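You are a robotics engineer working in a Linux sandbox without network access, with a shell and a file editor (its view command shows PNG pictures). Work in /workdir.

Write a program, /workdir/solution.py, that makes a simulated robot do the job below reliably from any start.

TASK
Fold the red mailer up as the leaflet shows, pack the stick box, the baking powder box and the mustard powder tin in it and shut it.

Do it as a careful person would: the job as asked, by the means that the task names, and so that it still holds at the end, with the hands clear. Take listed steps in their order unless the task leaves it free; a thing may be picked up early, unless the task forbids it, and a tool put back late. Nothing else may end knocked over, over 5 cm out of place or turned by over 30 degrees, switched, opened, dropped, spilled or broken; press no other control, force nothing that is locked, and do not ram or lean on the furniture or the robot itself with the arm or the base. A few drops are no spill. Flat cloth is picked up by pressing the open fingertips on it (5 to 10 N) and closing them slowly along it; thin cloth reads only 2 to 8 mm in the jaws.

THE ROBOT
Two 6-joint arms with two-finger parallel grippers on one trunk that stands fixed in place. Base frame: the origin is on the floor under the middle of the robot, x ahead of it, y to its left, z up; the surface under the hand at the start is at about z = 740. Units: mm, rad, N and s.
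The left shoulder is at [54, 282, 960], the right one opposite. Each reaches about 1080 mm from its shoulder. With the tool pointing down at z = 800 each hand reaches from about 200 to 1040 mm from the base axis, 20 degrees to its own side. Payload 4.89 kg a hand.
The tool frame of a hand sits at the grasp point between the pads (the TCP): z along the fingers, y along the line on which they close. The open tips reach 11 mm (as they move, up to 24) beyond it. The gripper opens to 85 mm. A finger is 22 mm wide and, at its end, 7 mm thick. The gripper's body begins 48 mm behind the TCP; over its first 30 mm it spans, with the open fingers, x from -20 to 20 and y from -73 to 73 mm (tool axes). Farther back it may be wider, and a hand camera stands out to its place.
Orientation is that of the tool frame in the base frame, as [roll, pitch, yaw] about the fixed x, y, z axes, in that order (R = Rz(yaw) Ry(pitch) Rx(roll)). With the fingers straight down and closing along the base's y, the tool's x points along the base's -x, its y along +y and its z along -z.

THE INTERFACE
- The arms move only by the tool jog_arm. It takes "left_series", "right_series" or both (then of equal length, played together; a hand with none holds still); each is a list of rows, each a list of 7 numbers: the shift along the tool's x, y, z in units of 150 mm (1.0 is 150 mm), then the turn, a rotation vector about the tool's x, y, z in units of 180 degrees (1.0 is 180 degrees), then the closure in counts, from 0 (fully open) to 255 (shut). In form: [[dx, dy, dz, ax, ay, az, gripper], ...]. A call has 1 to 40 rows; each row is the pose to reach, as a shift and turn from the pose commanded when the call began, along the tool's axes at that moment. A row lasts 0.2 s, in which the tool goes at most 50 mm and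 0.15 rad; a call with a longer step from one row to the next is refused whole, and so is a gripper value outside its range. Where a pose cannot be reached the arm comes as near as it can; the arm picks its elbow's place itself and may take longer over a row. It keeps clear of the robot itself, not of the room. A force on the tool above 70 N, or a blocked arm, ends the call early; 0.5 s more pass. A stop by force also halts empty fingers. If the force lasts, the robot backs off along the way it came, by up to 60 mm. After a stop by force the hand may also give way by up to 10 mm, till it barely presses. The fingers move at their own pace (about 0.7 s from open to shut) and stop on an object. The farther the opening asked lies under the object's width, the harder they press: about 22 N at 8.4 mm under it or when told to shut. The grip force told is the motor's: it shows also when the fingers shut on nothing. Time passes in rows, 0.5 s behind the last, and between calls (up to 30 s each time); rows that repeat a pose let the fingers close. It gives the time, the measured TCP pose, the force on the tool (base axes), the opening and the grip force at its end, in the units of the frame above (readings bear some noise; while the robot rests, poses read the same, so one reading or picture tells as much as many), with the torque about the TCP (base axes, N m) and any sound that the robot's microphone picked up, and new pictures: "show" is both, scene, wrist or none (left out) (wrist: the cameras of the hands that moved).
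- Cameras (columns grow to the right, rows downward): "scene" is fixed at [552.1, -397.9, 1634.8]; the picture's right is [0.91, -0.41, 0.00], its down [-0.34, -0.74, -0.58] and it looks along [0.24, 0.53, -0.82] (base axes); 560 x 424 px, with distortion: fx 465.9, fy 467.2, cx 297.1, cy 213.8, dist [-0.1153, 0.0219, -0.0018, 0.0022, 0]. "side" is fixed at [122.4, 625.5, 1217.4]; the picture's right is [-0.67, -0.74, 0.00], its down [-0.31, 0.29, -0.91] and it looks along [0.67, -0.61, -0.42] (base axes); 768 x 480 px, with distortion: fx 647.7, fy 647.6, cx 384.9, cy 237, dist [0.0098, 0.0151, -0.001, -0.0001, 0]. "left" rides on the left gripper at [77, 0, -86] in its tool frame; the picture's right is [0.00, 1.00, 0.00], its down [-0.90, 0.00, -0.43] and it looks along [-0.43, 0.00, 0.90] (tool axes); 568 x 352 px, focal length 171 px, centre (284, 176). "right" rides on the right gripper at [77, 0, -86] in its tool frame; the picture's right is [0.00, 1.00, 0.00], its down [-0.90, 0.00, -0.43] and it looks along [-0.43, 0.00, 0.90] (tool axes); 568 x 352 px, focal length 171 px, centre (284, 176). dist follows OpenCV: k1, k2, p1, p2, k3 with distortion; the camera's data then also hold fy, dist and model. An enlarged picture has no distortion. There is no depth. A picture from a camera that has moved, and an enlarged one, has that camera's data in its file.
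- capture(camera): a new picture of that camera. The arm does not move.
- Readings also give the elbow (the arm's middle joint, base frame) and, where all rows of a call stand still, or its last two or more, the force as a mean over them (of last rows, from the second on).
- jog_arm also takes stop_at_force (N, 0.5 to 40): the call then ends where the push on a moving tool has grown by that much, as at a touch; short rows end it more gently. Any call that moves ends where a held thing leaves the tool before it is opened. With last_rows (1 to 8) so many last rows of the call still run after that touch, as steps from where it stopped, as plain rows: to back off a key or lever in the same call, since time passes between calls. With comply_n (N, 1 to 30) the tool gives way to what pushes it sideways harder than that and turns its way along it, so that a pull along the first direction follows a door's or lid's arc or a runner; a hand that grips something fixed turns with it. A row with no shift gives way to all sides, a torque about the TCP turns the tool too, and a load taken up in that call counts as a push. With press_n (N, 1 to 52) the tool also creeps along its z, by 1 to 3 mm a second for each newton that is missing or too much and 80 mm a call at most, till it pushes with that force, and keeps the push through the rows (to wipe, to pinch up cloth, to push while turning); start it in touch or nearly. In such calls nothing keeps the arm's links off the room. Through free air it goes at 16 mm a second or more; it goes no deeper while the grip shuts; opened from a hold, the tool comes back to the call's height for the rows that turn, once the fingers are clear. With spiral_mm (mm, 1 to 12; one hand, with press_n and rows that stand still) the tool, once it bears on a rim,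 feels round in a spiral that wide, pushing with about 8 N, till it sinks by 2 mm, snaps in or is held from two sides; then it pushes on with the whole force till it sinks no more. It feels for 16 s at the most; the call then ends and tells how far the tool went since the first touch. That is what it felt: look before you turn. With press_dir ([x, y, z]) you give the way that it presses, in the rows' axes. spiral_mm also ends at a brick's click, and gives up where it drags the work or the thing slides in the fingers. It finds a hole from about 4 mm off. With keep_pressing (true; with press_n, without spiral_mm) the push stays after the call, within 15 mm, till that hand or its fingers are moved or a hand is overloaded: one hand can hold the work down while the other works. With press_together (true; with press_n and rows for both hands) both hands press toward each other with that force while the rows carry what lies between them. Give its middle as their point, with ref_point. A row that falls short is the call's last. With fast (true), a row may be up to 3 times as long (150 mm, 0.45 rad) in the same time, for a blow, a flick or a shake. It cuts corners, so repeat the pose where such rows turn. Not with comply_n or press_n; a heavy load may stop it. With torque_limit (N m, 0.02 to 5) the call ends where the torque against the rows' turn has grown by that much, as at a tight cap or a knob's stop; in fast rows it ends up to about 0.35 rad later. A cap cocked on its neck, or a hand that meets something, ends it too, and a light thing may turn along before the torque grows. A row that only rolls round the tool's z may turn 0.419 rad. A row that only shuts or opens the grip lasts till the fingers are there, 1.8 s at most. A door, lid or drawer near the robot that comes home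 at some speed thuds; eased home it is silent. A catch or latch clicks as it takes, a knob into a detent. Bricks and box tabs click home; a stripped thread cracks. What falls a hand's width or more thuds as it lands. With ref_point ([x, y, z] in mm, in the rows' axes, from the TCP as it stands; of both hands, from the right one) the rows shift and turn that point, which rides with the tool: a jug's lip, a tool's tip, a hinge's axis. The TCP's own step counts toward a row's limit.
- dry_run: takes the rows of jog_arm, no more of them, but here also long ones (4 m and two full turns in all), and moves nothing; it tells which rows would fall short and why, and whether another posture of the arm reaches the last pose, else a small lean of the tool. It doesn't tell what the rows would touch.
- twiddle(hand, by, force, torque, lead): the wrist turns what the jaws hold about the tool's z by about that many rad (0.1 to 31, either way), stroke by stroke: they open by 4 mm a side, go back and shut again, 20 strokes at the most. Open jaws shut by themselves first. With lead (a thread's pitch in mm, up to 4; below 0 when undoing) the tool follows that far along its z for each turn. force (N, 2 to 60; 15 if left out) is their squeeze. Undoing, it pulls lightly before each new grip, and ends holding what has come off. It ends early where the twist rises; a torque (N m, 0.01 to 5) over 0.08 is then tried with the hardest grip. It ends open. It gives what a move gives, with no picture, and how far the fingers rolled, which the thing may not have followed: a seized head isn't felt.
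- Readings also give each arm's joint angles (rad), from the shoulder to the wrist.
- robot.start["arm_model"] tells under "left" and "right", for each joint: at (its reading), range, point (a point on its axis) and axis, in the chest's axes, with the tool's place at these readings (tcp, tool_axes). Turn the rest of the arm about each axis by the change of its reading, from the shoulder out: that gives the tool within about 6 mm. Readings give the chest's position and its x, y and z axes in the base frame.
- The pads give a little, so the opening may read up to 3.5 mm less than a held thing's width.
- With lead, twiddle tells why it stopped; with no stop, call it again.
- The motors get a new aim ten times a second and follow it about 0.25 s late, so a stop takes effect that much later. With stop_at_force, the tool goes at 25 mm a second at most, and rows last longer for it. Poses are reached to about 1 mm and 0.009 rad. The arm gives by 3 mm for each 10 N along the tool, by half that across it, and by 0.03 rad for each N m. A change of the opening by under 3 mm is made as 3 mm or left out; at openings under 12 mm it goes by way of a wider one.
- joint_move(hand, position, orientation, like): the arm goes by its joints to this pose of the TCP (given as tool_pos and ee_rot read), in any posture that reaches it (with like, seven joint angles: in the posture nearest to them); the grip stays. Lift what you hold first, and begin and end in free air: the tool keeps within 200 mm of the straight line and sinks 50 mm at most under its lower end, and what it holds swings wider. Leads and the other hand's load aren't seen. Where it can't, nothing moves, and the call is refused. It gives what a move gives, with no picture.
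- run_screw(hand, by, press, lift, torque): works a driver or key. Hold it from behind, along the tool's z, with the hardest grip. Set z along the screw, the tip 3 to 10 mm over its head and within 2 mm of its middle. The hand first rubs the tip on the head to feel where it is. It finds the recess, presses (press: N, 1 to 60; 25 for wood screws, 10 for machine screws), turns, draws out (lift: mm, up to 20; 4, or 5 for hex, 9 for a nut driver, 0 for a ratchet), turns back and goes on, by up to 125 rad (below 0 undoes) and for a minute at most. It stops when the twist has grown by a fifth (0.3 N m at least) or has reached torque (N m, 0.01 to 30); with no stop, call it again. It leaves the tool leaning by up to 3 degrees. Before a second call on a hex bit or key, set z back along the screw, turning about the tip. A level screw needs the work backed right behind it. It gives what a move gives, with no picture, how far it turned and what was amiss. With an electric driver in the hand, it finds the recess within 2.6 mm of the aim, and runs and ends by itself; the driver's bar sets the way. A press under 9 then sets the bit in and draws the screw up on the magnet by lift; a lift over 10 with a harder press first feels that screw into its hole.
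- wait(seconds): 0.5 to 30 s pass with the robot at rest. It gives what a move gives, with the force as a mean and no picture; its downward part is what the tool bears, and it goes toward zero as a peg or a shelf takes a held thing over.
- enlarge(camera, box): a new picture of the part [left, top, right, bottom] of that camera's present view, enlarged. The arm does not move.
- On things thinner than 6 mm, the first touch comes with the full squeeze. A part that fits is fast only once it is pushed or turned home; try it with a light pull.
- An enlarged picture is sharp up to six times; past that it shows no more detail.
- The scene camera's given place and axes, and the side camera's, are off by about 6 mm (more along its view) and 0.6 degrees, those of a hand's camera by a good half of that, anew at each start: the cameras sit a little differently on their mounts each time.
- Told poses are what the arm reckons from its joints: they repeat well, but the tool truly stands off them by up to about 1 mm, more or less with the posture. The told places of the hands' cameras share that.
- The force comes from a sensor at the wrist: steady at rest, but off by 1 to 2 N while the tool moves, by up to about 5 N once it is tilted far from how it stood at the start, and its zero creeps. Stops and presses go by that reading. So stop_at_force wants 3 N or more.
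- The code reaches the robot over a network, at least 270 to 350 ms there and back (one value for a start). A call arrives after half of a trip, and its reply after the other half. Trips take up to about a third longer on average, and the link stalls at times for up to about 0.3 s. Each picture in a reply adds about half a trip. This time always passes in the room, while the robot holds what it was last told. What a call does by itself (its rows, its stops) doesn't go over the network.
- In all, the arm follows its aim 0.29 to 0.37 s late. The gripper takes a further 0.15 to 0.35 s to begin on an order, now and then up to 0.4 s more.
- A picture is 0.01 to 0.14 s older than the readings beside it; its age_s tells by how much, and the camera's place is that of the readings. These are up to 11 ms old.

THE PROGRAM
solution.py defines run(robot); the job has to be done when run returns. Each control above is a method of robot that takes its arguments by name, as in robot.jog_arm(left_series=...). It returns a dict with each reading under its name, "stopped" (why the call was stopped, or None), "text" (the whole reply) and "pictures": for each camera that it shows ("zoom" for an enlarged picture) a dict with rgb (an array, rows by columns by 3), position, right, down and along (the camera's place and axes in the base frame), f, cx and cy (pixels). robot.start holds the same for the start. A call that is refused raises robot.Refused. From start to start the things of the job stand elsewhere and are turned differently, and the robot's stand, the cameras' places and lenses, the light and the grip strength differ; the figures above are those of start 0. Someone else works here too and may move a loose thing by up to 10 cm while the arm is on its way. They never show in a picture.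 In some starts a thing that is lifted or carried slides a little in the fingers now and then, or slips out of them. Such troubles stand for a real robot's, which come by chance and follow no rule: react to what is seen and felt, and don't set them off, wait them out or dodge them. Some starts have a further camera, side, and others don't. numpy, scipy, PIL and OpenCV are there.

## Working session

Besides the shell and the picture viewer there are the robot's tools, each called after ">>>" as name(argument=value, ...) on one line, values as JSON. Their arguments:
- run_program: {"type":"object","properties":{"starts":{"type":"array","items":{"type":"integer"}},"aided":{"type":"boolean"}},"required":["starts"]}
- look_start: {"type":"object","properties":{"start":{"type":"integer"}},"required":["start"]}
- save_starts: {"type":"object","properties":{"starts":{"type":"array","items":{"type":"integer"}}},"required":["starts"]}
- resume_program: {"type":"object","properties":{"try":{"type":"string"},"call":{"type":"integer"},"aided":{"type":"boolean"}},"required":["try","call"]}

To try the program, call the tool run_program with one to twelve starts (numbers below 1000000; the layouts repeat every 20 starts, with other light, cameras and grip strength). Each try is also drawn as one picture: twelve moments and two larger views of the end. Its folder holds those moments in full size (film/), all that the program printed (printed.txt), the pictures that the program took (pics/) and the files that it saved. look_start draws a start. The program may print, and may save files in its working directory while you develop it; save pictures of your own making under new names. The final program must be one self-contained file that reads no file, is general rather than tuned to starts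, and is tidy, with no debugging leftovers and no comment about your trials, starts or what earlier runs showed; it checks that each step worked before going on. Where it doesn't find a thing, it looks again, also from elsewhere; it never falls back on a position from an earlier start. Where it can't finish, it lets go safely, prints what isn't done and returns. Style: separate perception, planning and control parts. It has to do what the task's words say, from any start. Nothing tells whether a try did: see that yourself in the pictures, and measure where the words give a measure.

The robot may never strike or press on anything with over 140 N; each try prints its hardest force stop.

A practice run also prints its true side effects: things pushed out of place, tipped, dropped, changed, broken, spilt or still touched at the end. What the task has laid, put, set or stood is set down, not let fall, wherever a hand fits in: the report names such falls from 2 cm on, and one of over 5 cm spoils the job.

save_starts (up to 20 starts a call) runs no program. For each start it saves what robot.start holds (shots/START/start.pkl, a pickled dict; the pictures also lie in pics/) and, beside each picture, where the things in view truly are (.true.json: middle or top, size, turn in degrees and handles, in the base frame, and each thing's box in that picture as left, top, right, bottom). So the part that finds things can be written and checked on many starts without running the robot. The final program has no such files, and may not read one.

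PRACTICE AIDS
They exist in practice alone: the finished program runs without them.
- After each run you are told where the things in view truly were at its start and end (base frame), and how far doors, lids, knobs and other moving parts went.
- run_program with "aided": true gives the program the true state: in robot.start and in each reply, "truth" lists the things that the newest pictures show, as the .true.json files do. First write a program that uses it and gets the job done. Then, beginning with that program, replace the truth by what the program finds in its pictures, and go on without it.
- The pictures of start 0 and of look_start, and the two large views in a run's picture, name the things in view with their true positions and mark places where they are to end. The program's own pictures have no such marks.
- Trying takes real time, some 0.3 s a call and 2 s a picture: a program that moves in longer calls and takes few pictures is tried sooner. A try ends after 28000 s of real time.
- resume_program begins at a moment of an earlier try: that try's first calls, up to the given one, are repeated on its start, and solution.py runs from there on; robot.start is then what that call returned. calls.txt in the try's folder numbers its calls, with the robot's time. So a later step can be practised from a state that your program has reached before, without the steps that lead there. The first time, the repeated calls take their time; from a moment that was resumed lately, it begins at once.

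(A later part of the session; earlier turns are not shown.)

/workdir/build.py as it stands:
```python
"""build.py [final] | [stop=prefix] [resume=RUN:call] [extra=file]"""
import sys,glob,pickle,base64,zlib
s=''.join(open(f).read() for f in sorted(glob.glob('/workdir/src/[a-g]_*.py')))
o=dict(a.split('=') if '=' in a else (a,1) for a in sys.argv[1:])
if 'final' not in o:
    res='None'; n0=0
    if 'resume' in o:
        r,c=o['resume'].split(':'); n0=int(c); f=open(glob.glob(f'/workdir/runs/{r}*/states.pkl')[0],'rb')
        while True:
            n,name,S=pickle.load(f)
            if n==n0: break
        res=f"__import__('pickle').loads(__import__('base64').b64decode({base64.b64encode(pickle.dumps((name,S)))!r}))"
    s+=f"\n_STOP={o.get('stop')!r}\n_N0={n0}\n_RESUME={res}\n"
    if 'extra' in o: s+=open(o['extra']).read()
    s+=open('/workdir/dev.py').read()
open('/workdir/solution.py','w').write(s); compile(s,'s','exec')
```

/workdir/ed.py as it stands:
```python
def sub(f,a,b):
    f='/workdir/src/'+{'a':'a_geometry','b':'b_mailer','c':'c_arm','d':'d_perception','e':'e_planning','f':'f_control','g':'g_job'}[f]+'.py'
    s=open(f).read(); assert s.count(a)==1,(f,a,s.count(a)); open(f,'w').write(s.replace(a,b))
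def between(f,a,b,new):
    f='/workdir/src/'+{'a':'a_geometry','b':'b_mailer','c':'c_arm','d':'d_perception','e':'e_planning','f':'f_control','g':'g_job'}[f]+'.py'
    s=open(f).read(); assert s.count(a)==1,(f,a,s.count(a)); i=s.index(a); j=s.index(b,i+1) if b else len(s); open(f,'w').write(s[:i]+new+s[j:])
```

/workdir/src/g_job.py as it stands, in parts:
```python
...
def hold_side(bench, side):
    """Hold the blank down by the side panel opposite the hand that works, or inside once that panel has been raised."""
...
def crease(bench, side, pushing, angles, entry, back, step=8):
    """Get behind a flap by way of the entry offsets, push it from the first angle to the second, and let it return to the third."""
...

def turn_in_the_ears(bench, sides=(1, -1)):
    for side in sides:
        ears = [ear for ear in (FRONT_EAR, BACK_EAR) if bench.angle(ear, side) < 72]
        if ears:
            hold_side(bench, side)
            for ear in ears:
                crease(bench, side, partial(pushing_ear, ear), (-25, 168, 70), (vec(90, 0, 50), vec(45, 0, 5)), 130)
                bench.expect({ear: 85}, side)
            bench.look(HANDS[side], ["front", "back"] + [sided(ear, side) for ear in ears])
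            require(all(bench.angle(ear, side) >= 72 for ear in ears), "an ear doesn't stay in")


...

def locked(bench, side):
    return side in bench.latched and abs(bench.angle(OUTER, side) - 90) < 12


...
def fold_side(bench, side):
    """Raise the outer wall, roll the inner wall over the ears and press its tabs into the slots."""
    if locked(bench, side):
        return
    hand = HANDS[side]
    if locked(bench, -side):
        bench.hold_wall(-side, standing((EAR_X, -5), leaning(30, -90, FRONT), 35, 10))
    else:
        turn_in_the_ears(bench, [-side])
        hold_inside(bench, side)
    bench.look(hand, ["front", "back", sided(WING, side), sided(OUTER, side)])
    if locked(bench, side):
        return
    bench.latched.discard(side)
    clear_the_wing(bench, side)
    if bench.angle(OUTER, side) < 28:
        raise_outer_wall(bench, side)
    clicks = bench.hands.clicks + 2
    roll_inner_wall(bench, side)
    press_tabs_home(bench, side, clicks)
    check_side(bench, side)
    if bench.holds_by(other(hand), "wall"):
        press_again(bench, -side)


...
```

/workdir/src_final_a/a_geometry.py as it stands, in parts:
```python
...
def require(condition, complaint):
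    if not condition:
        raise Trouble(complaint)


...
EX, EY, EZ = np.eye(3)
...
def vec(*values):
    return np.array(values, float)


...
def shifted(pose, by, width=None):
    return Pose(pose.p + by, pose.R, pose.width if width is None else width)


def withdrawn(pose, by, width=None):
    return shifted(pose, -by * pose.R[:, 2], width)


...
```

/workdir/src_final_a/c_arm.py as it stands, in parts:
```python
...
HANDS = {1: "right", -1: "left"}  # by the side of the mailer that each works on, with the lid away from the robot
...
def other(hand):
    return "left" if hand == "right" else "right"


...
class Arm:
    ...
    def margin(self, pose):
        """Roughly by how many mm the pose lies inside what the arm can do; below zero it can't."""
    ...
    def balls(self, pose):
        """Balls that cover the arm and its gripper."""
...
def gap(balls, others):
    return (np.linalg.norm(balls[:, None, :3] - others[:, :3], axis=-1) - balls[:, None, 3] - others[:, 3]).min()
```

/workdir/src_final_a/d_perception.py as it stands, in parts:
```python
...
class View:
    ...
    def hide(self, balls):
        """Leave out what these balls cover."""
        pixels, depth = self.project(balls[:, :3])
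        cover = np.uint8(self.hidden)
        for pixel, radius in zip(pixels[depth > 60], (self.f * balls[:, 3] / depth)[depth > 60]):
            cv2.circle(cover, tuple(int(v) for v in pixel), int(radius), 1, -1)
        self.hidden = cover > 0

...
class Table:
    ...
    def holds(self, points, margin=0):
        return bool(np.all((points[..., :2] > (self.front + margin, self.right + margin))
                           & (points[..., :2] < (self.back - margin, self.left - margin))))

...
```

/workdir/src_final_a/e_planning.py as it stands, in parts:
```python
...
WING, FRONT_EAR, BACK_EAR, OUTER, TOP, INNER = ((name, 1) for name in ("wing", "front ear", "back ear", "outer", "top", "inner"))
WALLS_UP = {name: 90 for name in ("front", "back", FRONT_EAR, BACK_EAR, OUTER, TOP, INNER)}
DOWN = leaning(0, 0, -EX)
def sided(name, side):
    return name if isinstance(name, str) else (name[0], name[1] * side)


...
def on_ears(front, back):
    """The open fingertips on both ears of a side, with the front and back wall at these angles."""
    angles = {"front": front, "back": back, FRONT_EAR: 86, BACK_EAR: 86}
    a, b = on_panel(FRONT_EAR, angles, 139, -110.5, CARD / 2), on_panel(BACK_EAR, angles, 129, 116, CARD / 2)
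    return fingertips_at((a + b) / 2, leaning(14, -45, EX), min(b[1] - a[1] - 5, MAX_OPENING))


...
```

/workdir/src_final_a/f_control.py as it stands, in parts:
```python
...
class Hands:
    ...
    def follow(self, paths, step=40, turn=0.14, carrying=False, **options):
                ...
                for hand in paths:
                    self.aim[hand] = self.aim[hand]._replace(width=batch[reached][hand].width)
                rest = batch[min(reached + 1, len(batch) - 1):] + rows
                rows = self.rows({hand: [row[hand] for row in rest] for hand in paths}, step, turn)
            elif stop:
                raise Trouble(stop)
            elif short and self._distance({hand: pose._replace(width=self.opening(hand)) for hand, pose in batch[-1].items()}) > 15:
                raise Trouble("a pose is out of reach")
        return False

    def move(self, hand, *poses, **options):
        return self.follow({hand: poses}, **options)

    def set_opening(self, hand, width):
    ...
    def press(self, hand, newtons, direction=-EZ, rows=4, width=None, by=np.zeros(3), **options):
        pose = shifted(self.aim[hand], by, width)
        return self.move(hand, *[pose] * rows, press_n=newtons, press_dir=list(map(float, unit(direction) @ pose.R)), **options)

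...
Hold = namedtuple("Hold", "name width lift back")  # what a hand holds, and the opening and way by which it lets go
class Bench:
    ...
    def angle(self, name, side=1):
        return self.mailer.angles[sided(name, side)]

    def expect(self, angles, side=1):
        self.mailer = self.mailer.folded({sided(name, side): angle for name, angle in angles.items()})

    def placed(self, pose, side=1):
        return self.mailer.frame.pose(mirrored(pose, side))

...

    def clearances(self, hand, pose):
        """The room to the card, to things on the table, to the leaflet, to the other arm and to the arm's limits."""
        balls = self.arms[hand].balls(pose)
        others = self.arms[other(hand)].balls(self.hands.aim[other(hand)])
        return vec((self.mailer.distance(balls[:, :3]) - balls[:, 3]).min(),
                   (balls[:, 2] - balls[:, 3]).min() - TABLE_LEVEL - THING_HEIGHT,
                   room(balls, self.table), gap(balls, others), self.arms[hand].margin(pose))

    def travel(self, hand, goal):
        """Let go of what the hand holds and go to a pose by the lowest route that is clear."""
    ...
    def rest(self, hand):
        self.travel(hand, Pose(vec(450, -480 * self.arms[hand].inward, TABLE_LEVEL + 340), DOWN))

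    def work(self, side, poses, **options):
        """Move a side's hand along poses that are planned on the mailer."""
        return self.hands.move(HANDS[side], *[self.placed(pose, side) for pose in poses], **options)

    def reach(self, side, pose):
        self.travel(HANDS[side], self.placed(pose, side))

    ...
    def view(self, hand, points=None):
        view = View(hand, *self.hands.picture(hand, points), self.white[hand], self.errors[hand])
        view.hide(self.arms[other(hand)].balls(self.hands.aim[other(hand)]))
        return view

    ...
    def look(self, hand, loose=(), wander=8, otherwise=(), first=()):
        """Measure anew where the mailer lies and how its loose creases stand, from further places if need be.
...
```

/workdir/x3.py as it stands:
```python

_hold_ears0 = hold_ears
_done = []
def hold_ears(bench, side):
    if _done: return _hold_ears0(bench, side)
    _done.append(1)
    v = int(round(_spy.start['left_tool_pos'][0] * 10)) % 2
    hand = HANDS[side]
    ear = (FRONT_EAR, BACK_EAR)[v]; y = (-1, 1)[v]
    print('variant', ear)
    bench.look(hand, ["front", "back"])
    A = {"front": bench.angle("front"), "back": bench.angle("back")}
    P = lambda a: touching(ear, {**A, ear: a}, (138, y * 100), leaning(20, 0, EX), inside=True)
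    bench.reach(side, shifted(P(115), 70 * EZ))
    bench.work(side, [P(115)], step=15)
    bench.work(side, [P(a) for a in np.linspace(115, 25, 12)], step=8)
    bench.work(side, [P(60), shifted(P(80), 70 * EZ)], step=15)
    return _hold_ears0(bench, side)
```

>>> run_program(starts=[9,1,3,4], aided=true)

```text
start 9: the program ran to its end; ended at 948 s after 372 calls; force stops 0; side effects: none; picture: runs/105_start9/film.png
truly, at the start (base frame, mm): red mailer middle [562.0, -135.0, 741.0], turned -78.0 degrees; stick box middle [509.0, 247.0, 749.0], turned 169.0 degrees; red mailer inside top [566.0, -134.0, 743.0], turned -78.0 degrees; baking powder box middle [665.0, -482.0, 749.0], turned -24.0 degrees; mustard powder tin middle [757.0, -362.0, 749.0], turned 171.0 degrees; red mailer right front ear middle [499.0, -270.0, 741.0], turned to -0.0 degrees (shut 90.0, open 0.0); red mailer left inner wall middle [521.0, 66.0, 741.0], turned to 0.0 degrees (shut 90.0, open 0.0); red mailer right inner wall middle [603.0, -336.0, 741.0], turned to 0.0 degrees (shut 90.0, open 0.0); red mailer right wall top middle [596.0, -300.0, 741.0], turned to 0.0 degrees (shut 90.0, open 0.0); red mailer left wall top middle [528.0, 31.0, 741.0], turned to 0.0 degrees (shut 90.0, open 0.0); red mailer right outer wall middle [588.0, -264.0, 741.0], turned to -0.0 degrees (shut 90.0, open 0.0); red mailer left outer wall middle [536.0, -5.0, 741.0], turned to -0.0 degrees (shut 90.0, open 0.0); red mailer left back ear middle [625.0, 1.0, 741.0], turned to 0.0 degrees (shut 90.0, open 0.0); red mailer left front ear middle [451.0, -35.0, 741.0], turned to -0.0 degrees (shut 90.0, open 0.0); red mailer left lid wing middle [714.0, 11.0, 741.0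], turned to 0.0 degrees (shut 90.0, open 0.0); red mailer front wall middle [474.0, -153.0, 741.0], turned to 0.0 degrees (shut 90.0, open 0.0)
truly, at the end (base frame, mm): red mailer middle [542.0, -17.0, 741.0], turned -88.0 degrees; stick box middle [504.0, 327.0, 749.0], turned 180.0 degrees; red mailer inside top [546.0, -16.0, 743.0], turned -88.0 degrees; baking powder box middle [665.0, -482.0, 749.0], turned -24.0 degrees; mustard powder tin middle [783.0, -433.0, 749.0], turned 166.0 degrees; red mailer right lid wing middle [625.0, -125.0, 861.0], turned to 12.3 degrees (shut 90.0, open 0.0); red mailer right inner wall middle [547.0, -137.0, 824.0], turned to 66.2 degrees (shut 90.0, open 0.0); red mailer tuck flap middle [641.0, -13.0, 944.0], turned to 0.1 degrees (shut 90.0, open 0.0); red mailer right wall top middle [547.0, -158.0, 797.0], turned to 16.8 degrees (shut 90.0, open 0.0); red mailer lid middle [626.0, -14.0, 860.0], turned to 4.9 degrees (shut 90.0, open 0.0); red mailer right back ear middle [587.0, -112.0, 779.0], turned to 84.5 degrees (shut 90.0, open 0.0); red mailer right front ear middle [501.0, -115.0, 781.0], turned to 84.8 degrees (shut 90.0, open 0.0); red mailer right outer wall middle [547.0, -136.0, 768.0], turned to 51.1 degrees (shut 90.0, open 0.0); red mailer back wall middle [608.0, -14.0, 774.0], turned to 74.8 degrees (shut 90.0, open 0.0); red mailer front wall middle [474.0, -19.0, 772.0], turned to 68.6 degrees (shut 90.0, open 0.0); red mailer left lid wing middle [623.0, 98.0, 860.0], turned to -1.4 degrees (shut 90.0, open 0.0)
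truly, parts that move: red mailer right front ear turns from 90 (shut) to 0 (open) degrees: -0 at the start, -12.5 to 161.6 on the way, 84.8 at the end; red mailer left inner wall turns from 90 (shut) to 0 (open) degrees: 0 at the start, 0 to 0.8 on the way, 0.5 at the end; red mailer right inner wall turns from 90 (shut) to 0 (open) degrees: 0 at the start, 0 to 137.1 on the way, 66.2 at the end; red mailer right wall top turns from 90 (shut) to 0 (open) degrees: 0 at the start, -2.1 to 33.2 on the way, 16.8 at the end; red mailer left wall top turns from 90 (shut) to 0 (open) degrees: 0 at the start, -0.7 to 0 on the way, -0.4 at the end; red mailer right outer wall turns from 90 (shut) to 0 (open) degrees: -0 at the start, -0 to 90.8 on the way, 51.1 at the end; red mailer left outer wall turns from 90 (shut) to 0 (open) degrees: -0 at the start, -0 to 0.3 on the way, 0.1 at the end; red mailer left back ear turns from 90 (shut) to 0 (open) degrees: 0 at the start, -16.1 to 158.7 on the way, 81.4 at the end
variant ('front ear', 1)
fold the side walls: the fingers missed the doubled wall
fold the side walls: the fingers missed the doubled wall
fold the side walls: the fingers missed the doubled wall
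fold the side walls: the fingers missed the doubled wall
Not done: fold the side walls; fold the wings and the tuck flap; pack the things; shut the lid

start 1: the program ran to its end; ended at 977 s after 378 calls; force stops 1, the hardest at 70 N; side effects: none; picture: runs/105_start1/film.png
truly, at the start (base frame, mm): red mailer middle [507.0, 129.0, 741.0], turned -93.0 degrees; stick box middle [669.0, 334.0, 749.0], turned -110.0 degrees; red mailer inside top [511.0, 129.0, 743.0], turned -93.0 degrees; baking powder box middle [622.0, -176.0, 749.0], turned 2.0 degrees; mustard powder tin middle [499.0, -178.0, 749.0], turned 60.0 degrees; red mailer left back ear middle [602.0, 244.0, 741.0], turned to 0.0 degrees (shut 90.0, open 0.0); red mailer left lid wing middle [691.0, 231.0, 741.0], turned to 0.0 degrees (shut 90.0, open 0.0); red mailer left wall top middle [516.0, 298.0, 741.0], turned to 0.0 degrees (shut 90.0, open 0.0); red mailer left outer wall middle [514.0, 261.0, 741.0], turned to -0.0 degrees (shut 90.0, open 0.0); red mailer left inner wall middle [518.0, 334.0, 741.0], turned to 0.0 degrees (shut 90.0, open 0.0); red mailer right inner wall middle [495.0, -75.0, 741.0], turned to 0.0 degrees (shut 90.0, open 0.0); red mailer back wall middle [597.0, 124.0, 741.0], turned to -0.0 degrees (shut 90.0, open 0.0); red mailer right lid wing middle [679.0, 8.0, 741.0], turned to 0.0 degrees (shut 90.0, open 0.0); red mailer lid middle [685.0, 119.0, 741.0], turned to -0.0 degrees (shut 90.0, open 0.0); red mailer right back ear middle [589.0, 5.0, 741.0], turned to 0.0 degrees (shut 90.0, open 0.0); red mailer right wall top middle [497.0, -39.0, 741.0], turned to 0.0 degrees (shut 90.0, open 0.0)
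truly, at the end (base frame, mm): red mailer middle [533.0, 4.0, 741.0], turned -87.0 degrees; stick box middle [660.0, 417.0, 749.0], turned -180.0 degrees; red mailer inside top [537.0, 4.0, 743.0], turned -87.0 degrees; baking powder box middle [619.0, -333.0, 749.0], turned 0.0 degrees; mustard powder tin middle [499.0, -333.0, 749.0], turned 36.0 degrees; red mailer right wall top middle [539.0, -91.0, 808.0], turned to 92.9 degrees (shut 90.0, open 0.0); red mailer right front ear middle [507.0, -93.0, 774.0], turned to 89.5 degrees (shut 90.0, open 0.0); red mailer right outer wall middle [539.0, -95.0, 775.0], turned to 89.6 degrees (shut 90.0, open 0.0); red mailer right inner wall middle [539.0, -87.0, 775.0], turned to 86.5 degrees (shut 90.0, open 0.0); red mailer right back ear middle [571.0, -89.0, 774.0], turned to 89.5 degrees (shut 90.0, open 0.0); red mailer right lid wing middle [592.0, -103.0, 864.0], turned to 19.3 degrees (shut 90.0, open 0.0); red mailer front wall middle [477.0, 1.0, 775.0], turned to 89.4 degrees (shut 90.0, open 0.0); red mailer lid middle [593.0, 7.0, 863.0], turned to -2.3 degrees (shut 90.0, open 0.0); red mailer back wall middle [590.0, 7.0, 775.0], turned to 89.4 degrees (shut 90.0, open 0.0); red mailer tuck flap middle [598.0, 8.0, 948.0], turned to 0.1 degrees (shut 90.0, open 0.0); red mailer left lid wing middle [587.0, 119.0, 863.0], turned to -1.2 degrees (shut 90.0, open 0.0)
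truly, parts that move: red mailer left back ear turns from 90 (shut) to 0 (open) degrees: 0 at the start, -16.1 to 161.3 on the way, 89.5 at the end; red mailer left lid wing turns from 90 (shut) to 0 (open) degrees: 0 at the start, -2.3 to 0.1 on the way, -1.2 at the end; red mailer left wall top turns from 90 (shut) to 0 (open) degrees: 0 at the start, -2.2 to 93.9 on the way, 92.7 at the end; red mailer left outer wall turns from 90 (shut) to 0 (open) degrees: -0 at the start, -0 to 90.5 on the way, 89.6 at the end; red mailer left inner wall turns from 90 (shut) to 0 (open) degrees: 0 at the start, 0 to 137.5 on the way, 86.6 at the end; red mailer right inner wall turns from 90 (shut) to 0 (open) degrees: 0 at the start, 0 to 135.1 on the way, 86.5 at the end; red mailer back wall turns from 90 (shut) to 0 (open) degrees: -0 at the start, -0.1 to 146.9 on the way, 89.4 at the end; red mailer right lid wing turns from 90 (shut) to 0 (open) degrees: 0 at the start, 0 to 104.5 on the way, 19.3 at the end
variant ('back ear', 1)
fold the side walls: an ear has come out
fold the side walls: stopped in row 3 (left hand): the force on the tool passed its limit at 70 N (the readings are from after the stop) (hand on the other arm); the commanded pose is now the measured one

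start 3: the program ran to its end; ended at 955 s after 365 calls; force stops 1, the hardest at 70 N; side effects: none; picture: runs/105_start3/film.png
truly, at the start (base frame, mm): red mailer middle [589.0, -41.0, 741.0], turned -79.0 degrees; stick box middle [727.0, 240.0, 749.0], turned 179.0 degrees; red mailer inside top [593.0, -40.0, 743.0], turned -79.0 degrees; baking powder box middle [676.0, -363.0, 749.0], turned -67.0 degrees; mustard powder tin middle [510.0, -275.0, 749.0], turned 58.0 degrees; red mailer right inner wall middle [627.0, -243.0, 741.0], turned to 0.0 degrees (shut 90.0, open 0.0); red mailer left inner wall middle [550.0, 160.0, 741.0], turned to 0.0 degrees (shut 90.0, open 0.0); red mailer right front ear middle [524.0, -176.0, 741.0], turned to -0.0 degrees (shut 90.0, open 0.0); red mailer left back ear middle [653.0, 94.0, 741.0], turned to 0.0 degrees (shut 90.0, open 0.0); red mailer right wall top middle [621.0, -207.0, 741.0], turned to 0.0 degrees (shut 90.0, open 0.0); red mailer left wall top middle [557.0, 125.0, 741.0], turned to 0.0 degrees (shut 90.0, open 0.0); red mailer left lid wing middle [743.0, 102.0, 741.0], turned to 0.0 degrees (shut 90.0, open 0.0); red mailer left outer wall middle [564.0, 89.0, 741.0], turned to -0.0 degrees (shut 90.0, open 0.0); red mailer right outer wall middle [614.0, -171.0, 741.0], turned to -0.0 degrees (shut 90.0, open 0.0); red mailer left front ear middle [479.0, 60.0, 741.0], turned to -0.0 degrees (shut 90.0, open 0.0); red mailer right back ear middle [698.0, -142.0, 741.0], turned to 0.0 degrees (shut 90.0, open 0.0)
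truly, at the end (base frame, mm): red mailer middle [605.0, 5.0, 741.0], turned -89.0 degrees; stick box middle [736.0, 326.0, 749.0], turned 180.0 degrees; red mailer inside top [609.0, 5.0, 743.0], turned -89.0 degrees; baking powder box middle [676.0, -363.0, 749.0], turned -67.0 degrees; mustard powder tin middle [516.0, -343.0, 749.0], turned 63.0 degrees; red mailer right wall top middle [607.0, -90.0, 808.0], turned to 92.9 degrees (shut 90.0, open 0.0); red mailer right front ear middle [575.0, -90.0, 774.0], turned to 89.5 degrees (shut 90.0, open 0.0); red mailer right outer wall middle [607.0, -93.0, 775.0], turned to 89.6 degrees (shut 90.0, open 0.0); red mailer right inner wall middle [607.0, -86.0, 775.0], turned to 86.5 degrees (shut 90.0, open 0.0); red mailer right back ear middle [639.0, -89.0, 774.0], turned to 89.5 degrees (shut 90.0, open 0.0); red mailer right lid wing middle [662.0, -105.0, 864.0], turned to 13.0 degrees (shut 90.0, open 0.0); red mailer front wall middle [548.0, 4.0, 775.0], turned to 89.3 degrees (shut 90.0, open 0.0); red mailer lid middle [664.0, 7.0, 863.0], turned to -1.8 degrees (shut 90.0, open 0.0); red mailer back wall middle [662.0, 7.0, 775.0], turned to 89.3 degrees (shut 90.0, open 0.0); red mailer left lid wing middle [662.0, 119.0, 863.0], turned to -1.2 degrees (shut 90.0, open 0.0); red mailer tuck flap middle [668.0, 7.0, 948.0], turned to 0.1 degrees (shut 90.0, open 0.0)
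truly, parts that move: red mailer right inner wall turns from 90 (shut) to 0 (open) degrees: 0 at the start, 0 to 137.3 on the way, 86.5 at the end; red mailer left inner wall turns from 90 (shut) to 0 (open) degrees: 0 at the start, 0 to 137.4 on the way, 86.2 at the end; red mailer right front ear turns from 90 (shut) to 0 (open) degrees: -0 at the start, -12.1 to 161.6 on the way, 89.5 at the end; red mailer left back ear turns from 90 (shut) to 0 (open) degrees: 0 at the start, -16.2 to 161.2 on the way, 89.5 at the end; red mailer right wall top turns from 90 (shut) to 0 (open) degrees: 0 at the start, -2.1 to 94 on the way, 92.9 at the end; red mailer left wall top turns from 90 (shut) to 0 (open) degrees: 0 at the start, -2.2 to 94.2 on the way, 93.2 at the end; red mailer left lid wing turns from 90 (shut) to 0 (open) degrees: 0 at the start, -2.3 to 0.1 on the way, -1.2 at the end; red mailer left outer wall turns from 90 (shut) to 0 (open) degrees: -0 at the start, -0 to 90.5 on the way, 89.6 at the end
variant ('front ear', 1)
fold the side walls: an ear has come out
fold the side walls: stopped in row 3 (left hand): the force on the tool passed its limit at 70 N (the readings are from after the stop) (hand on the other arm); the commanded pose is now the measured one

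start 4: the program ran to its end; ended at 921 s after 353 calls; force stops 1, the hardest at 70 N; side effects: none; picture: runs/105_start4/film.png
truly, at the start (base frame, mm): red mailer middle [660.0, -72.0, 741.0], turned -61.0 degrees; stick box middle [758.0, 355.0, 749.0], turned 21.0 degrees; red mailer inside top [664.0, -70.0, 743.0], turned -61.0 degrees; baking powder box middle [555.0, -313.0, 749.0], turned 175.0 degrees; mustard powder tin middle [784.0, -423.0, 749.0], turned 146.0 degrees; red mailer left inner wall middle [561.0, 108.0, 741.0], turned to 0.0 degrees (shut 90.0, open 0.0); red mailer left wall top middle [579.0, 76.0, 741.0], turned to 0.0 degrees (shut 90.0, open 0.0); red mailer left outer wall middle [596.0, 44.0, 741.0], turned to -0.0 degrees (shut 90.0, open 0.0); red mailer right inner wall middle [759.0, -252.0, 741.0], turned to 0.0 degrees (shut 90.0, open 0.0); red mailer left front ear middle [525.0, -10.0, 741.0], turned to -0.0 degrees (shut 90.0, open 0.0); red mailer left back ear middle [680.0, 76.0, 741.0], turned to 0.0 degrees (shut 90.0, open 0.0); red mailer right front ear middle [641.0, -220.0, 741.0], turned to -0.0 degrees (shut 90.0, open 0.0); red mailer right wall top middle [742.0, -220.0, 741.0], turned to 0.0 degrees (shut 90.0, open 0.0); red mailer right outer wall middle [724.0, -188.0, 741.0], turned to -0.0 degrees (shut 90.0, open 0.0); red mailer left lid wing middle [762.0, 112.0, 741.0], turned to 0.0 degrees (shut 90.0, open 0.0); red mailer front wall middle [582.0, -115.0, 741.0], turned to 0.0 degrees (shut 90.0, open 0.0)
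truly, at the end (base frame, mm): red mailer middle [606.0, 6.0, 741.0], turned -88.0 degrees; stick box middle [758.0, 355.0, 749.0], turned 21.0 degrees; red mailer inside top [610.0, 7.0, 743.0], turned -88.0 degrees; baking powder box middle [567.0, -365.0, 749.0], turned 180.0 degrees; mustard powder tin middle [784.0, -423.0, 749.0], turned 146.0 degrees; red mailer right wall top middle [609.0, -89.0, 808.0], turned to 92.8 degrees (shut 90.0, open 0.0); red mailer right front ear middle [577.0, -90.0, 774.0], turned to 89.5 degrees (shut 90.0, open 0.0); red mailer right outer wall middle [609.0, -92.0, 775.0], turned to 89.6 degrees (shut 90.0, open 0.0); red mailer right inner wall middle [609.0, -85.0, 775.0], turned to 86.6 degrees (shut 90.0, open 0.0); red mailer right back ear middle [641.0, -88.0, 774.0], turned to 89.5 degrees (shut 90.0, open 0.0); red mailer right lid wing middle [660.0, -102.0, 864.0], turned to 22.1 degrees (shut 90.0, open 0.0); red mailer front wall middle [549.0, 4.0, 775.0], turned to 89.3 degrees (shut 90.0, open 0.0); red mailer lid middle [666.0, 8.0, 863.0], turned to -2.1 degrees (shut 90.0, open 0.0); red mailer back wall middle [663.0, 8.0, 775.0], turned to 89.3 degrees (shut 90.0, open 0.0); red mailer left lid wing middle [663.0, 120.0, 863.0], turned to -1.2 degrees (shut 90.0, open 0.0); red mailer tuck flap middle [670.0, 9.0, 948.0], turned to 0.1 degrees (shut 90.0, open 0.0)
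truly, parts that move: red mailer left inner wall turns from 90 (shut) to 0 (open) degrees: 0 at the start, 0 to 136.2 on the way, 86.6 at the end; red mailer left wall top turns from 90 (shut) to 0 (open) degrees: 0 at the start, -2.3 to 93.9 on the way, 92.8 at the end; red mailer left outer wall turns from 90 (shut) to 0 (open) degrees: -0 at the start, -0 to 90.5 on the way, 89.6 at the end; red mailer right inner wall turns from 90 (shut) to 0 (open) degrees: 0 at the start, 0 to 136.5 on the way, 86.6 at the end; red mailer left front ear turns from 90 (shut) to 0 (open) degrees: -0 at the start, -11 to 161.5 on the way, 89.5 at the end; red mailer left back ear turns from 90 (shut) to 0 (open) degrees: 0 at the start, -16.1 to 159.9 on the way, 89.5 at the end; red mailer right front ear turns from 90 (shut) to 0 (open) degrees: -0 at the start, -11.2 to 162.1 on the way, 89.5 at the end; red mailer right wall top turns from 90 (shut) to 0 (open) degrees: 0 at the start, -2.1 to 94 on the way, 92.8 at the end
variant ('back ear', 1)
fold the side walls: an ear has come out
fold the side walls: stopped in row 3 (left hand): the force on the tool passed its limit at 70 N (the readings are from after the stop); the commanded pose is now the measured one
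```

```bash
cd /workdir && for s in 9 1; do echo == $s; sed -n '/===== fold the side/,$p' runs/105_start$s/log.txt | cut -c1-230; done
```

```text
== 9
[179] ===== fold the side walls
[179] > fold_side 1
[179] > hold_down left inside 40 120
[187] LOOK r sup 0.84 mis 0.011 0.7s at [554.8   0.9 -89.1] err [-0.2 -0.1 -0.1] tilt 0 fr=68/68 ba=64/64 li=11/11 feR=85/85 beR=84/84 wR=44 feL=85/86 beL=83/83 
[187] > clear_the_wing 1
[187] > pry right ('inner', 1) 1
[198] LOOK r sup 0.85 mis 0.012 0.5s at [554.8   1.3 -89.3] err [-0.2  0.3 -0.3] tilt 0 fr=68/68 ba=64/64 li=11/11 feR=84/85 beR=84/84 tR=12 iR=61 wR=43 feL=85/86 beL=83/83 
[201] pinch inner wall 3.2 [-0.6 -0.4 -0.5]
[207] LOOK r sup 0.86 mis 0.016 0.6s at [554.8   1.3 -89.3] err [-0.2  0.3 -0.3] tilt 0 fr=68/68 ba=64/64 li=11/11 feR=84/85 beR=84/84 oR=41/42 tR=5 iR=34 wR=43 feL=85/86 beL=83/83 
[207] > roll_inner_wall 1
[210] > hold_ears -1
[214] LOOK l sup 0.87 mis 0.006 0.6s at [553.6   2.1 -89.1] err [-1.4  0.1 -0.1] tilt 0 fr=69/68 ba=63/64 li=12/11 feR=90/89 beR=90/89 oR=90/90 tR=7/8 iR=116/116 wR=44/44 feL=86 beL=83 
[220] LOOK l sup 0.82 mis 0.003 0.6s at [553.5   2.5 -89.1] err [-1.5 -0.5 -0.1] tilt 0 fr=68/68 ba=63/64 li=11/11 feR=89/89 beR=89/89 oR=90/89 tR=7/8 iR=116/117 wR=44/44 feL=86 beL=83 
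[236] LOOK l sup 0.76 mis 0.007 0.6s at [553.1   3.1 -89.1] err [-1.9  0.1 -0.1] tilt 0 fr=68/68 ba=76/77 li=9/8 feR=89/89 beR=89/89 oR=89/89 tR=7/7 iR=116/117 wR=44/23 feL=94 beL=84 
[251] pinch doubled wall 27.9 [ 7.  18.3 25.9]
[251] TROUBLE roll_inner_wall the fingers missed the doubled wall
[251] TROUBLE fold_side the fingers missed the doubled wall
[251] > recover
[260] LOOK r sup 0.72 mis 0.021 1.1s at [550.5  -3.4 -88.9] err [-0.5  0.6  0.1] tilt 0 fr=69/68 ba=73/75 li=8/6 feR=85/85 beR=89/84 oR=51/50 tR=7/16 iR=116/66 wR=14/13 feL=94 beL=83 
[260] ===== fold the side walls
[260] > fold_side 1
[260] > hold_down left inside 40 120
[266] LOOK r sup 0.68 mis 0.027 0.7s at [550.8  -3.8 -89. ] err [-0.2  0.2  0. ] tilt 0 fr=69/68 ba=73/75 li=7/6 feR=84/85 beR=89/84 oR=51/50 tR=7 iR=116 wR=13 feL=94/53 beL=83/83 
[266] > clear_the_wing 1
[266] > roll_inner_wall 1
[269] > hold_ears -1
[273] LOOK l sup 0.79 mis 0.000 0.5s at [550.1  -1.9 -88.6] err [-0.9  0.1  0.4] tilt 0 fr=69/68 ba=73/74 li=6/6 feR=90/89 beR=90/89 oR=90/88 tR=7/22 iR=116/105 wR=13/13 feL=95 beL=83 
[288] pinch doubled wall 27.9 [ 3.3 12.6 28.3]
[288] TROUBLE roll_inner_wall the fingers missed the doubled wall
[288] TROUBLE fold_side the fingers missed the doubled wall
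[288] > recover
[292] right hand out of reach, approached as far as the arm can: row 1 (row 1: the arm can't take that pose from this posture; short by 0.0 mm and 0.052 rad
[297] LOOK r sup 0.74 mis 0.019 1.1s at [548.4  -6.5 -88.6] err [-0.6  0.5  0.4] tilt 0 fr=68/68 ba=73/75 li=7/5 feR=84/85 beR=90/84 oR=52/51 tR=7/17 iR=116/66 wR=13/13 feL=95 beL=83 
[297] ===== fold the side walls
[297] > fold_side 1
[297] > hold_down left inside 40 120
[303] LOOK r sup 0.72 mis 0.025 0.6s at [548.9  -6.8 -88.6] err [-0.1  0.2  0.4] tilt 0 fr=69/68 ba=73/75 li=6/5 feR=84/85 beR=90/84 oR=52/50 tR=7 iR=116 wR=12 feL=95/53 beL=83/83 
[303] > clear_the_wing 1
[303] > roll_inner_wall 1
[306] STOP stopped in row 16 (right hand): the held thing left the tool; the commanded pose is now the measured one
[307] > hold_ears -1
[311] LOOK l sup 0.80 mis 0.000 0.5s at [547.   -4.8 -88.3] err [-1.   0.2 -0.3] tilt 0 fr=69/68 ba=73/74 li=6/5 feR=89/89 beR=90/89 oR=90/88 tR=7/22 iR=116/103 wR=13/13 feL=95 beL=84 
[326] pinch doubled wall 27.9 [ 3.7 16.6 26.1]
[326] TROUBLE roll_inner_wall the fingers missed the doubled wall
[326] TROUBLE fold_side the fingers missed the doubled wall
[326] > recover
[335] LOOK r sup 0.72 mis 0.018 0.9s at [545.2 -10.5 -88.5] err [-0.8  0.5 -0.5] tilt 0 fr=68/68 ba=73/75 li=7/5 feR=83/85 beR=90/84 oR=52/51 tR=7/17 iR=116/66 wR=12/12 feL=95 beL=82 
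[335] ===== fold the side walls
[335] > fold_side 1
[335] > hold_down left inside 40 120
[341] LOOK r sup 0.71 mis 0.024 0.5s at [545.3 -10.8 -88.5] err [-0.7  0.2 -0.5] tilt 0 fr=69/68 ba=73/75 li=7/5 feR=84/85 beR=90/84 oR=52/51 tR=7 iR=116 wR=12 feL=95/53 beL=82/82 
[341] > clear_the_wing 1
[341] > roll_inner_wall 1
[344] > hold_ears -1
[348] LOOK l sup 0.81 mis 0.000 0.6s at [543.8  -9.2 -88.1] err [-1.2 -0.2 -0.1] tilt 0 fr=68/68 ba=73/74 li=6/5 feR=90/89 beR=90/89 oR=90/88 tR=7/23 iR=116/104 wR=12/12 feL=96 beL=83 
[363] pinch doubled wall 27.9 [ 4.6 16.1 26.8]
[363] TROUBLE roll_inner_wall the fingers missed the doubled wall
[363] TROUBLE fold_side the fingers missed the doubled wall
[363] > recover
[372] LOOK r sup 0.72 mis 0.017 1.0s at [541.9 -16.1 -88. ] err [-0.1  0.9 -0. ] tilt 0 fr=69/69 ba=73/75 li=7/5 feR=84/85 beR=90/84 oR=52/51 tR=7/17 iR=116/66 wR=12/12 feL=95 beL=82 
== 1
[190] ===== fold the side walls
[190] > fold_side 1
[190] > hold_down left inside 40 120
[198] LOOK r sup 0.78 mis 0.003 0.6s at [535.1  -1.3 -87.3] err [ 0.1 -1.3 -0.3] tilt 0 fr=69/69 ba=65/66 li=11/11 feR=85/85 beR=83/83 wR=42 feL=85/85 beL=85/84 
[198] > clear_the_wing 1
[198] > pry right ('inner', 1) 1
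[209] LOOK r sup 0.79 mis 0.004 0.5s at [535.1  -0.9 -87.7] err [ 0.1 -0.9  0.3] tilt 0 fr=69/69 ba=65/66 li=12/10 feR=84/84 beR=83/83 tR=12 iR=60 wR=42 feL=85/85 beL=85/84 
[212] pinch inner wall 2.8 [-0.4  0.8 -1.4]
[218] LOOK r sup 0.79 mis 0.006 0.6s at [534.9  -0.7 -87.7] err [-0.1 -0.7  0.3] tilt 0 fr=69/69 ba=64/66 li=12/10 feR=84/85 beR=83/84 oR=40/42 tR=6 iR=34 wR=42 feL=85/85 beL=85/84 
[218] > roll_inner_wall 1
[221] > hold_ears -1
[225] LOOK l sup 0.83 mis 0.010 0.6s at [535.7  -0.1 -87.7] err [ 0.7 -1.1  0.3] tilt 0 fr=69/69 ba=64/66 li=12/10 feR=90/89 beR=90/89 oR=91/89 tR=7/8 iR=116/117 wR=42/42 feL=84 beL=84 
[231] LOOK l sup 0.70 mis 0.013 0.6s at [535.6   0.5 -87.7] err [ 0.6 -0.5  0.3] tilt 0 fr=69/69 ba=61/62 li=11/10 feR=89/89 beR=90/89 oR=90/89 tR=7/8 iR=116/117 wR=42/42 feL=85 beL=84 
[247] LOOK l sup 0.82 mis 0.010 0.6s at [534.8   1.3 -87.5] err [ 0.8  0.3 -0.5] tilt 0 fr=78/78 ba=62/62 li=10/10 feR=90/89 beR=90/89 oR=89/88 tR=7/7 iR=116/117 wR=42/42 feL=85 beL=55 
[247] TROUBLE hold_ears an ear has come out
[247] TROUBLE roll_inner_wall an ear has come out
[247] TROUBLE fold_side an ear has come out
[247] > recover
[253] LOOK r sup 0.80 mis 0.004 1.0s at [534.5   4.2 -87.6] err [ 0.5 -0.8  0.4] tilt 0 fr=77/77 ba=61/62 li=11/10 feR=85/85 beR=27/84 oR=50/50 tR=7/1 iR=116/64 wR=42/42 feL=85 beL=57 iL=4 
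[253] ===== fold the side walls
[253] > fold_side 1
[253] > hold_side -1
[253] > hold_down right inside 40 120
[259] LOOK l sup 0.79 mis 0.011 0.5s at [535.1   5.3 -87.6] err [ 1.1  0.3 -0.6] tilt 0 fr=77/77 ba=62/62 li=10/10 feR=85/85 beR=27/84 oR=50/50 tR=7/1 iR=116/63 wR=42/42 feL=85/85 beL=56/55 
[259] > crease -1 130
[266] LOOK l sup 0.75 mis 0.012 0.6s at [535.4   4.6 -87.6] err [ 1.4 -0.4 -0.6] tilt 0 fr=77/77 ba=60/61 li=10/10 feR=85/85 beR=27/84 oR=50/50 tR=7/1 iR=116/63 wR=42/42 feL=85/85 beL=84/84 
[266] > hold_down left inside 40 120
[268] STOP stopped in row 3 (left hand): the force on the tool passed its limit at 70 N (the readings are from after the stop) (hand on the other arm); the comma
[268] TROUBLE hold_down stopped in row 3 (left hand): the force on the tool passed its limit at 70 N (the readings are from after the stop) (hand on the other arm); the commanded pose is now the measured one
[268] TROUBLE fold_side stopped in row 3 (left hand): the force on the tool passed its limit at 70 N (the readings are from after the stop) (hand on the other arm); the commanded pose is now the measured one
[268] > recover
[276] LOOK r sup 0.77 mis 0.007 0.8s at [535.3   4.5 -87.6] err [ 0.3 -0.5 -0.6] tilt 0 fr=77/77 ba=60/61 li=10/10 feR=84/84 beR=24/83 oR=48/49 tR=7/1 iR=116/63 wR=41/42 feL=83 beL=84 iL=5 
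[276] ===== fold the side walls
[276] > fold_side 1
[276] > hold_down left inside 40 120
[281] LOOK r sup 0.79 mis 0.012 0.6s at [535.7   3.9 -87.5] err [-0.3 -1.1 -0.5] tilt 0 fr=77/77 ba=60/61 li=11/10 feR=84/84 beR=24/83 oR=48/49 tR=7 iR=116 wR=42 feL=84/85 beL=84/84 iL=5 
[281] > clear_the_wing 1
[281] > roll_inner_wall 1
[284] > hold_ears -1
[288] LOOK l sup 0.75 mis 0.010 0.6s at [536.3   4.9 -87.5] err [ 1.3 -1.1 -0.5] tilt 0 fr=76/76 ba=60/61 li=11/10 feR=90/89 beR=90/89 oR=91/89 tR=7/7 iR=116/118 wR=42/42 feL=83 beL=84/84 
[302] STOP stopped in row 1 (right hand): the held thing left the tool; the commanded pose is now the measured one
[304] pinch doubled wall 9.2 [0.4 4.  0.3]
[304] > press_tabs_home 1 2
[305] STOP stopped in row 4 (left hand): the held thing left the tool; the commanded pose is now the measured one
[312] heard: click, click
[318] LOOK r sup 0.77 mis 0.039 1.3s at [533.7   3.  -86.8] err [0.7 0.  0.2] tilt 0 fr=87/88 ba=86/88 li=9/6 feR=90 beR=90 oR=90 tR=90/93 iR=90 wR=47/19 feL=83/82 beL=85/84 
[318] > fold_side -1
[318] > hold_wall 1
[321] pinch side wall 9.6 [ 0.1  0.4 -0.7]
[323] LOOK l sup 0.63 mis 0.028 0.5s at [533.8   3.3 -86.8] err [0.8 0.3 0.2] tilt 0 fr=88/88 ba=87/88 li=7/6 feR=90/90 beR=90/90 oR=90/90 tR=90/93 iR=90/88 wR=47/19 feL=82 beL=85 
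[323] > clear_the_wing -1
[323] > crease -1 70 12
[330] LOOK l sup 0.67 mis 0.042 0.5s at [534.    2.8 -86.9] err [ 1.  -0.2  0.1] tilt 0 fr=88/88 ba=87/87 feR=90/90 beR=90/90 oR=90/90 tR=90/92 iR=90/88 wR=47/19 feL=81 beL=84 
[330] > pry left ('inner', 1) -1
[341] LOOK l sup 0.67 mis 0.048 0.5s at [533.7   2.6 -86.6] err [ 0.7 -0.4  0.4] tilt 0 fr=88/88 ba=88/88 feR=90/90 beR=90/90 oR=90/90 tR=90/92 iR=90/88 wR=47/19 feL=81 beL=84 tL=12 iL=61 
[344] pinch inner wall 2.8 [1.1 1.2 0.4]
[350] LOOK l sup 0.68 mis 0.062 0.6s at [533.8   2.6 -86.7] err [ 0.8 -0.4  0.3] tilt 0 fr=88/88 ba=88/88 feR=90/90 beR=90/90 oR=90/90 tR=90/92 iR=90/89 wR=47/19 feL=83 beL=84 oL=40 tL=6 iL=33/39 
[352] LOOK l sup 0.69 mis 0.024 0.6s at [535.1   2.1 -86.8] err [ 2.1 -0.9  0.2] tilt 0 fr=87/88 ba=88/88 feR=90/90 beR=90/90 oR=90/90 tR=90/92 iR=90/89 wR=47/19 feL=82 beL=83 oL=38 tL=6 iL=35/39 
[352] > roll_inner_wall -1
[358] pinch doubled wall 9.2 [2.2 2.2 2. ]
[358] > press_tabs_home -1 4
[364] heard: click, click
[369] LOOK l sup 0.74 mis 0.051 1.3s at [534.1   2.3 -86.6] err [ 1.1 -0.7  0.4] tilt 0 fr=89/89 ba=89/89 feR=90/90 beR=90/90 oR=91/90 tR=90/91 iR=90/89 wR=47/19 feL=90 beL=90 oL=90 tL=90 iL=90 
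[371] LOOK l sup 0.73 mis 0.029 1.2s at [535.    2.  -86.8] err [ 2.  -1.   0.2] tilt 0 fr=88/89 ba=89/89 feR=90/90 beR=90/90 oR=90/90 tR=90/91 iR=90/89 wR=47/19 feL=90 beL=90 oL=90 tL=90/93 iL=90 
[378] ===== fold the wings and the tuck flap
```

```bash
cd /workdir && cat > e_.py <<'EOF'
from ed import *
between('g','def turn_in_the_ears(bench, sides','def locked(','''def turn_in(bench, side, ears):
    hold_side(bench, side)
    for ear in ears:
        crease(bench, side, partial(pushing_ear, ear), (-25, 168, 70), (vec(90, 0, 50), vec(45, 0, 5)), 130)
        bench.expect({ear: 85}, side)
    bench.look(HANDS[side], ["front", "back"] + [sided(ear, side) for ear in ears])
    require(all(bench.angle(ear, side) >= 72 for ear in ears), "an ear doesn't stay in")


def turn_in_the_ears(bench):
    for side in (1, -1):
        ears = [ear for ear in EARS if bench.angle(ear, side) < 72]
        if ears:
            turn_in(bench, side, ears)


def hold_ears(bench, side):
    """Press on the ears of a side, which sets the front and back wall upright for the other side's inner wall."""
    hand, hands = HANDS[side], bench.hands
    bench.look(hand, ["front", "back"])
    spread = min(bench.angle("front"), 69), min(bench.angle("back"), 67)
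    poses = [on_ears(*walls) for walls in np.linspace(spread, (90, 90), 5)]
    bench.reach(side, shifted(poses[0], 45 * EZ))
    bench.holds[hand] = Hold("ears", None, 60, 60)
    bench.work(side, [shifted(poses[0], 14 * EZ)])
    bench.work(side, [shifted(poses[0], -16 * EZ)], step=3, stop_at_force=4)
    for a, b in zip(poses, poses[1:]):
        hands.press(hand, 8, rows=3)
        hands.press(hand, 8, rows=2, width=b.width, by=(bench.placed(b, side).p - bench.placed(a, side).p) * (1, 1, 0))
    hands.press(hand, 20, rows=6, keep_pressing=True)
    sunk = bench.placed(poses[-1], side).p[2] - hands.aim[hand].p[2]  # the fingertips may fold in under the push
    require(-5 < sunk < 20, "the fingers find no hold on the ears")


''')
sub('g','''        turn_in_the_ears(bench, [-side])
''','''        if bench.angle(OUTER, side) >= 28:  # a hold that slips pushes the ears out again
            turn_in(bench, -side, EARS)
''')
sub('e','''WALLS_UP = {''','''EARS = FRONT_EAR, BACK_EAR
WALLS_UP = {''')
sub('f','''            return False
        self.travel(hand, withdrawn(pose, back))
''','''            return False
        if gap(self.arms[hand].balls(pose), self.other_balls(hand)) < 0:
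            self.rest(other(hand))
        self.travel(hand, withdrawn(pose, back))
''')
sub('f','''    def clearances(self, hand, pose):''','''    def other_balls(self, hand):
        return self.arms[other(hand)].balls(self.hands.aim[other(hand)])

    def clearances(self, hand, pose):''')
sub('f','''        others = self.arms[other(hand)].balls(self.hands.aim[other(hand)])
''','')
sub('f','gap(balls, others), self.arms[hand].margin(pose))','gap(balls, self.other_balls(hand)), self.arms[hand].margin(pose))')
sub('f','view.hide(self.arms[other(hand)].balls(self.hands.aim[other(hand)]))','view.hide(self.other_balls(hand))')
EOF
python3 e_.py && python3 build.py "stop=fold the wings" extra=x3.py; cat src/c_arm.py
```

```text
# ======================================================================================
# Model of the arms and grippers
# ======================================================================================

HANDS = {1: "right", -1: "left"}  # by the side of the mailer that each works on, with the lid away from the robot
MAX_OPENING = 85.0
CAMERA_PLACE = vec(77, 0, -86)  # in the tool frame
CAMERA_AXES = np.array([EY, unit([-0.9, 0, -0.43]), unit([-0.43, 0, 0.9])])  # its right, down and along
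BEAM_EDGE = 170, 800  # x and z of the upper front edge of the beam that the arms stand on
BODY_BALLS = [(0, 38, -55, 28), (0, -38, -55, 28), (0, 0, -80, 40), (80, 0, -97, 34), (-45, 0, -152, 28)]


def other(hand):
    return "left" if hand == "right" else "right"


def tip_reach(width):
    """How far the fingertips stand beyond the TCP at this opening."""
    return np.sqrt(57.5 ** 2 - (width / 2 - 5.5) ** 2) - 33


def tip_corners(width):
    """The corners of both fingertips, from the middle between them, in tool axes."""
    return np.array([(x, side * (width / 2 + y), z) for x in (-11, 11) for side in (1, -1)
                     for y, z in ((0, 0), (4.5, 0), (7, -6))])


def gripper_balls(pose):
    """Balls (x, y, z, radius) that cover the fingers, the gripper's body and its camera."""
    width = pose.width or 0
    fingers = [(0, side * (width / 2 + y), tip_reach(width) - z, radius) for side in (1, -1) for y, z, radius in ((2, 9, 12), (9, 36, 17))]
    balls = np.array(fingers + BODY_BALLS, float)
    return np.c_[pose.p + balls[:, :3] @ pose.R.T, balls[:, 3]]


class Arm:
    """A six-joint arm with three parallel joints, with the elbow up."""

    def __init__(self, model, chest):
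        point = np.array(model["point"]) + chest
        self.foot = point[0]
        self.inward = -np.sign(self.foot[1])
        across = unit(model["axis"][1]) * self.inward
        self.offsets = (point[[1, 3, 5]] - self.foot) @ across
        flat = point - np.outer((point - self.foot) @ across, across)
        self.upper, self.fore = np.linalg.norm(flat[3] - flat[1]), np.linalg.norm(flat[4] - flat[3])
        self.wrist = np.linalg.norm(point[6] - point[5] - unit(model["axis"][6]) * ((point[6] - point[5]) @ unit(model["axis"][6])))
        self.hand = (np.array(model["tcp"]) + chest - point[5]) @ unit(model["tool_axes"][2])
        self.max_spin = model["range"][6][1]

    def wrist_axes(self, p, z):
        """The wrist's centre, the parallel joints' axis and the fifth joint's axis."""
        centre = p - self.hand * z
        d = centre - self.foot
        swing = np.arctan2(d[1], d[0]) - self.inward * np.arcsin(min(1, self.offsets[2] / np.hypot(d[0], d[1])))
        across = vec(-np.sin(swing), np.cos(swing), 0)
        return centre, across, unit(np.cross(z, across))

    def spin(self, pose):
        """The angle of the last joint."""
        fifth = self.wrist_axes(pose.p, pose.R[:, 2])[2]
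        return np.arctan2(fifth @ pose.R[:, 1], -fifth @ pose.R[:, 0])

    def with_spin(self, p, z, spin):
        return axes(z, -self.wrist_axes(p, z)[2]) @ rot(EZ * spin)

    def margin(self, pose):
        """Roughly by how many mm the pose lies inside what the arm can do; below zero it can't."""
        centre, across, fifth = self.wrist_axes(pose.p, pose.R[:, 2])
        joint = centre - self.wrist * fifth
        span = np.linalg.norm(joint - self.foot - self.inward * self.offsets[2] * across)
        wrist = np.array([centre, joint, joint + self.inward * (self.offsets[1] - self.offsets[2]) * across])
        to_beam = np.linalg.norm(np.maximum(wrist[:, ::2] - BEAM_EDGE, 0), axis=1).min() - 62
        to_shoulder = np.linalg.norm((wrist - self.foot)[:, :2], axis=1).min() - 170
        return min(self.upper + self.fore - 8 - span, span - 200, to_beam, to_shoulder,
                   300 * (self.max_spin - 0.1 - abs(self.spin(pose))), 300 * (0.95 - abs(across @ pose.R[:, 2])))

    def balls(self, pose):
        """Balls that cover the arm and its gripper."""
        centre, across, fifth = self.wrist_axes(pose.p, pose.R[:, 2])
        shoulder, forearm, wrist = (self.inward * offset * across for offset in self.offsets)
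        reach = centre - self.wrist * fifth - wrist - self.foot
        span = np.linalg.norm(reach)
        along = (span ** 2 + self.upper ** 2 - self.fore ** 2) / (2 * span)
        elbow = self.foot + (along * reach + np.sqrt(max(self.upper ** 2 - along ** 2, 0)) * np.cross(reach, across)) / span
        links = [(self.foot + shoulder, elbow + shoulder, 60), (elbow + forearm, self.foot + reach + forearm, 46),
                 (self.foot + reach + forearm, self.foot + reach + wrist, 46),
                 (self.foot + reach + wrist - 15 * fifth, centre, 44), (centre - 15 * pose.R[:, 2], pose.p - 110 * pose.R[:, 2], 42)]
        arm = [np.c_[np.linspace(a, b, 8), np.full(8, radius)] for a, b, radius in links]
        return np.vstack(arm + [gripper_balls(pose)])


def gap(balls, others):
    return (np.linalg.norm(balls[:, None, :3] - others[:, :3], axis=-1) - balls[:, None, 3] - others[:, 3]).min()
```

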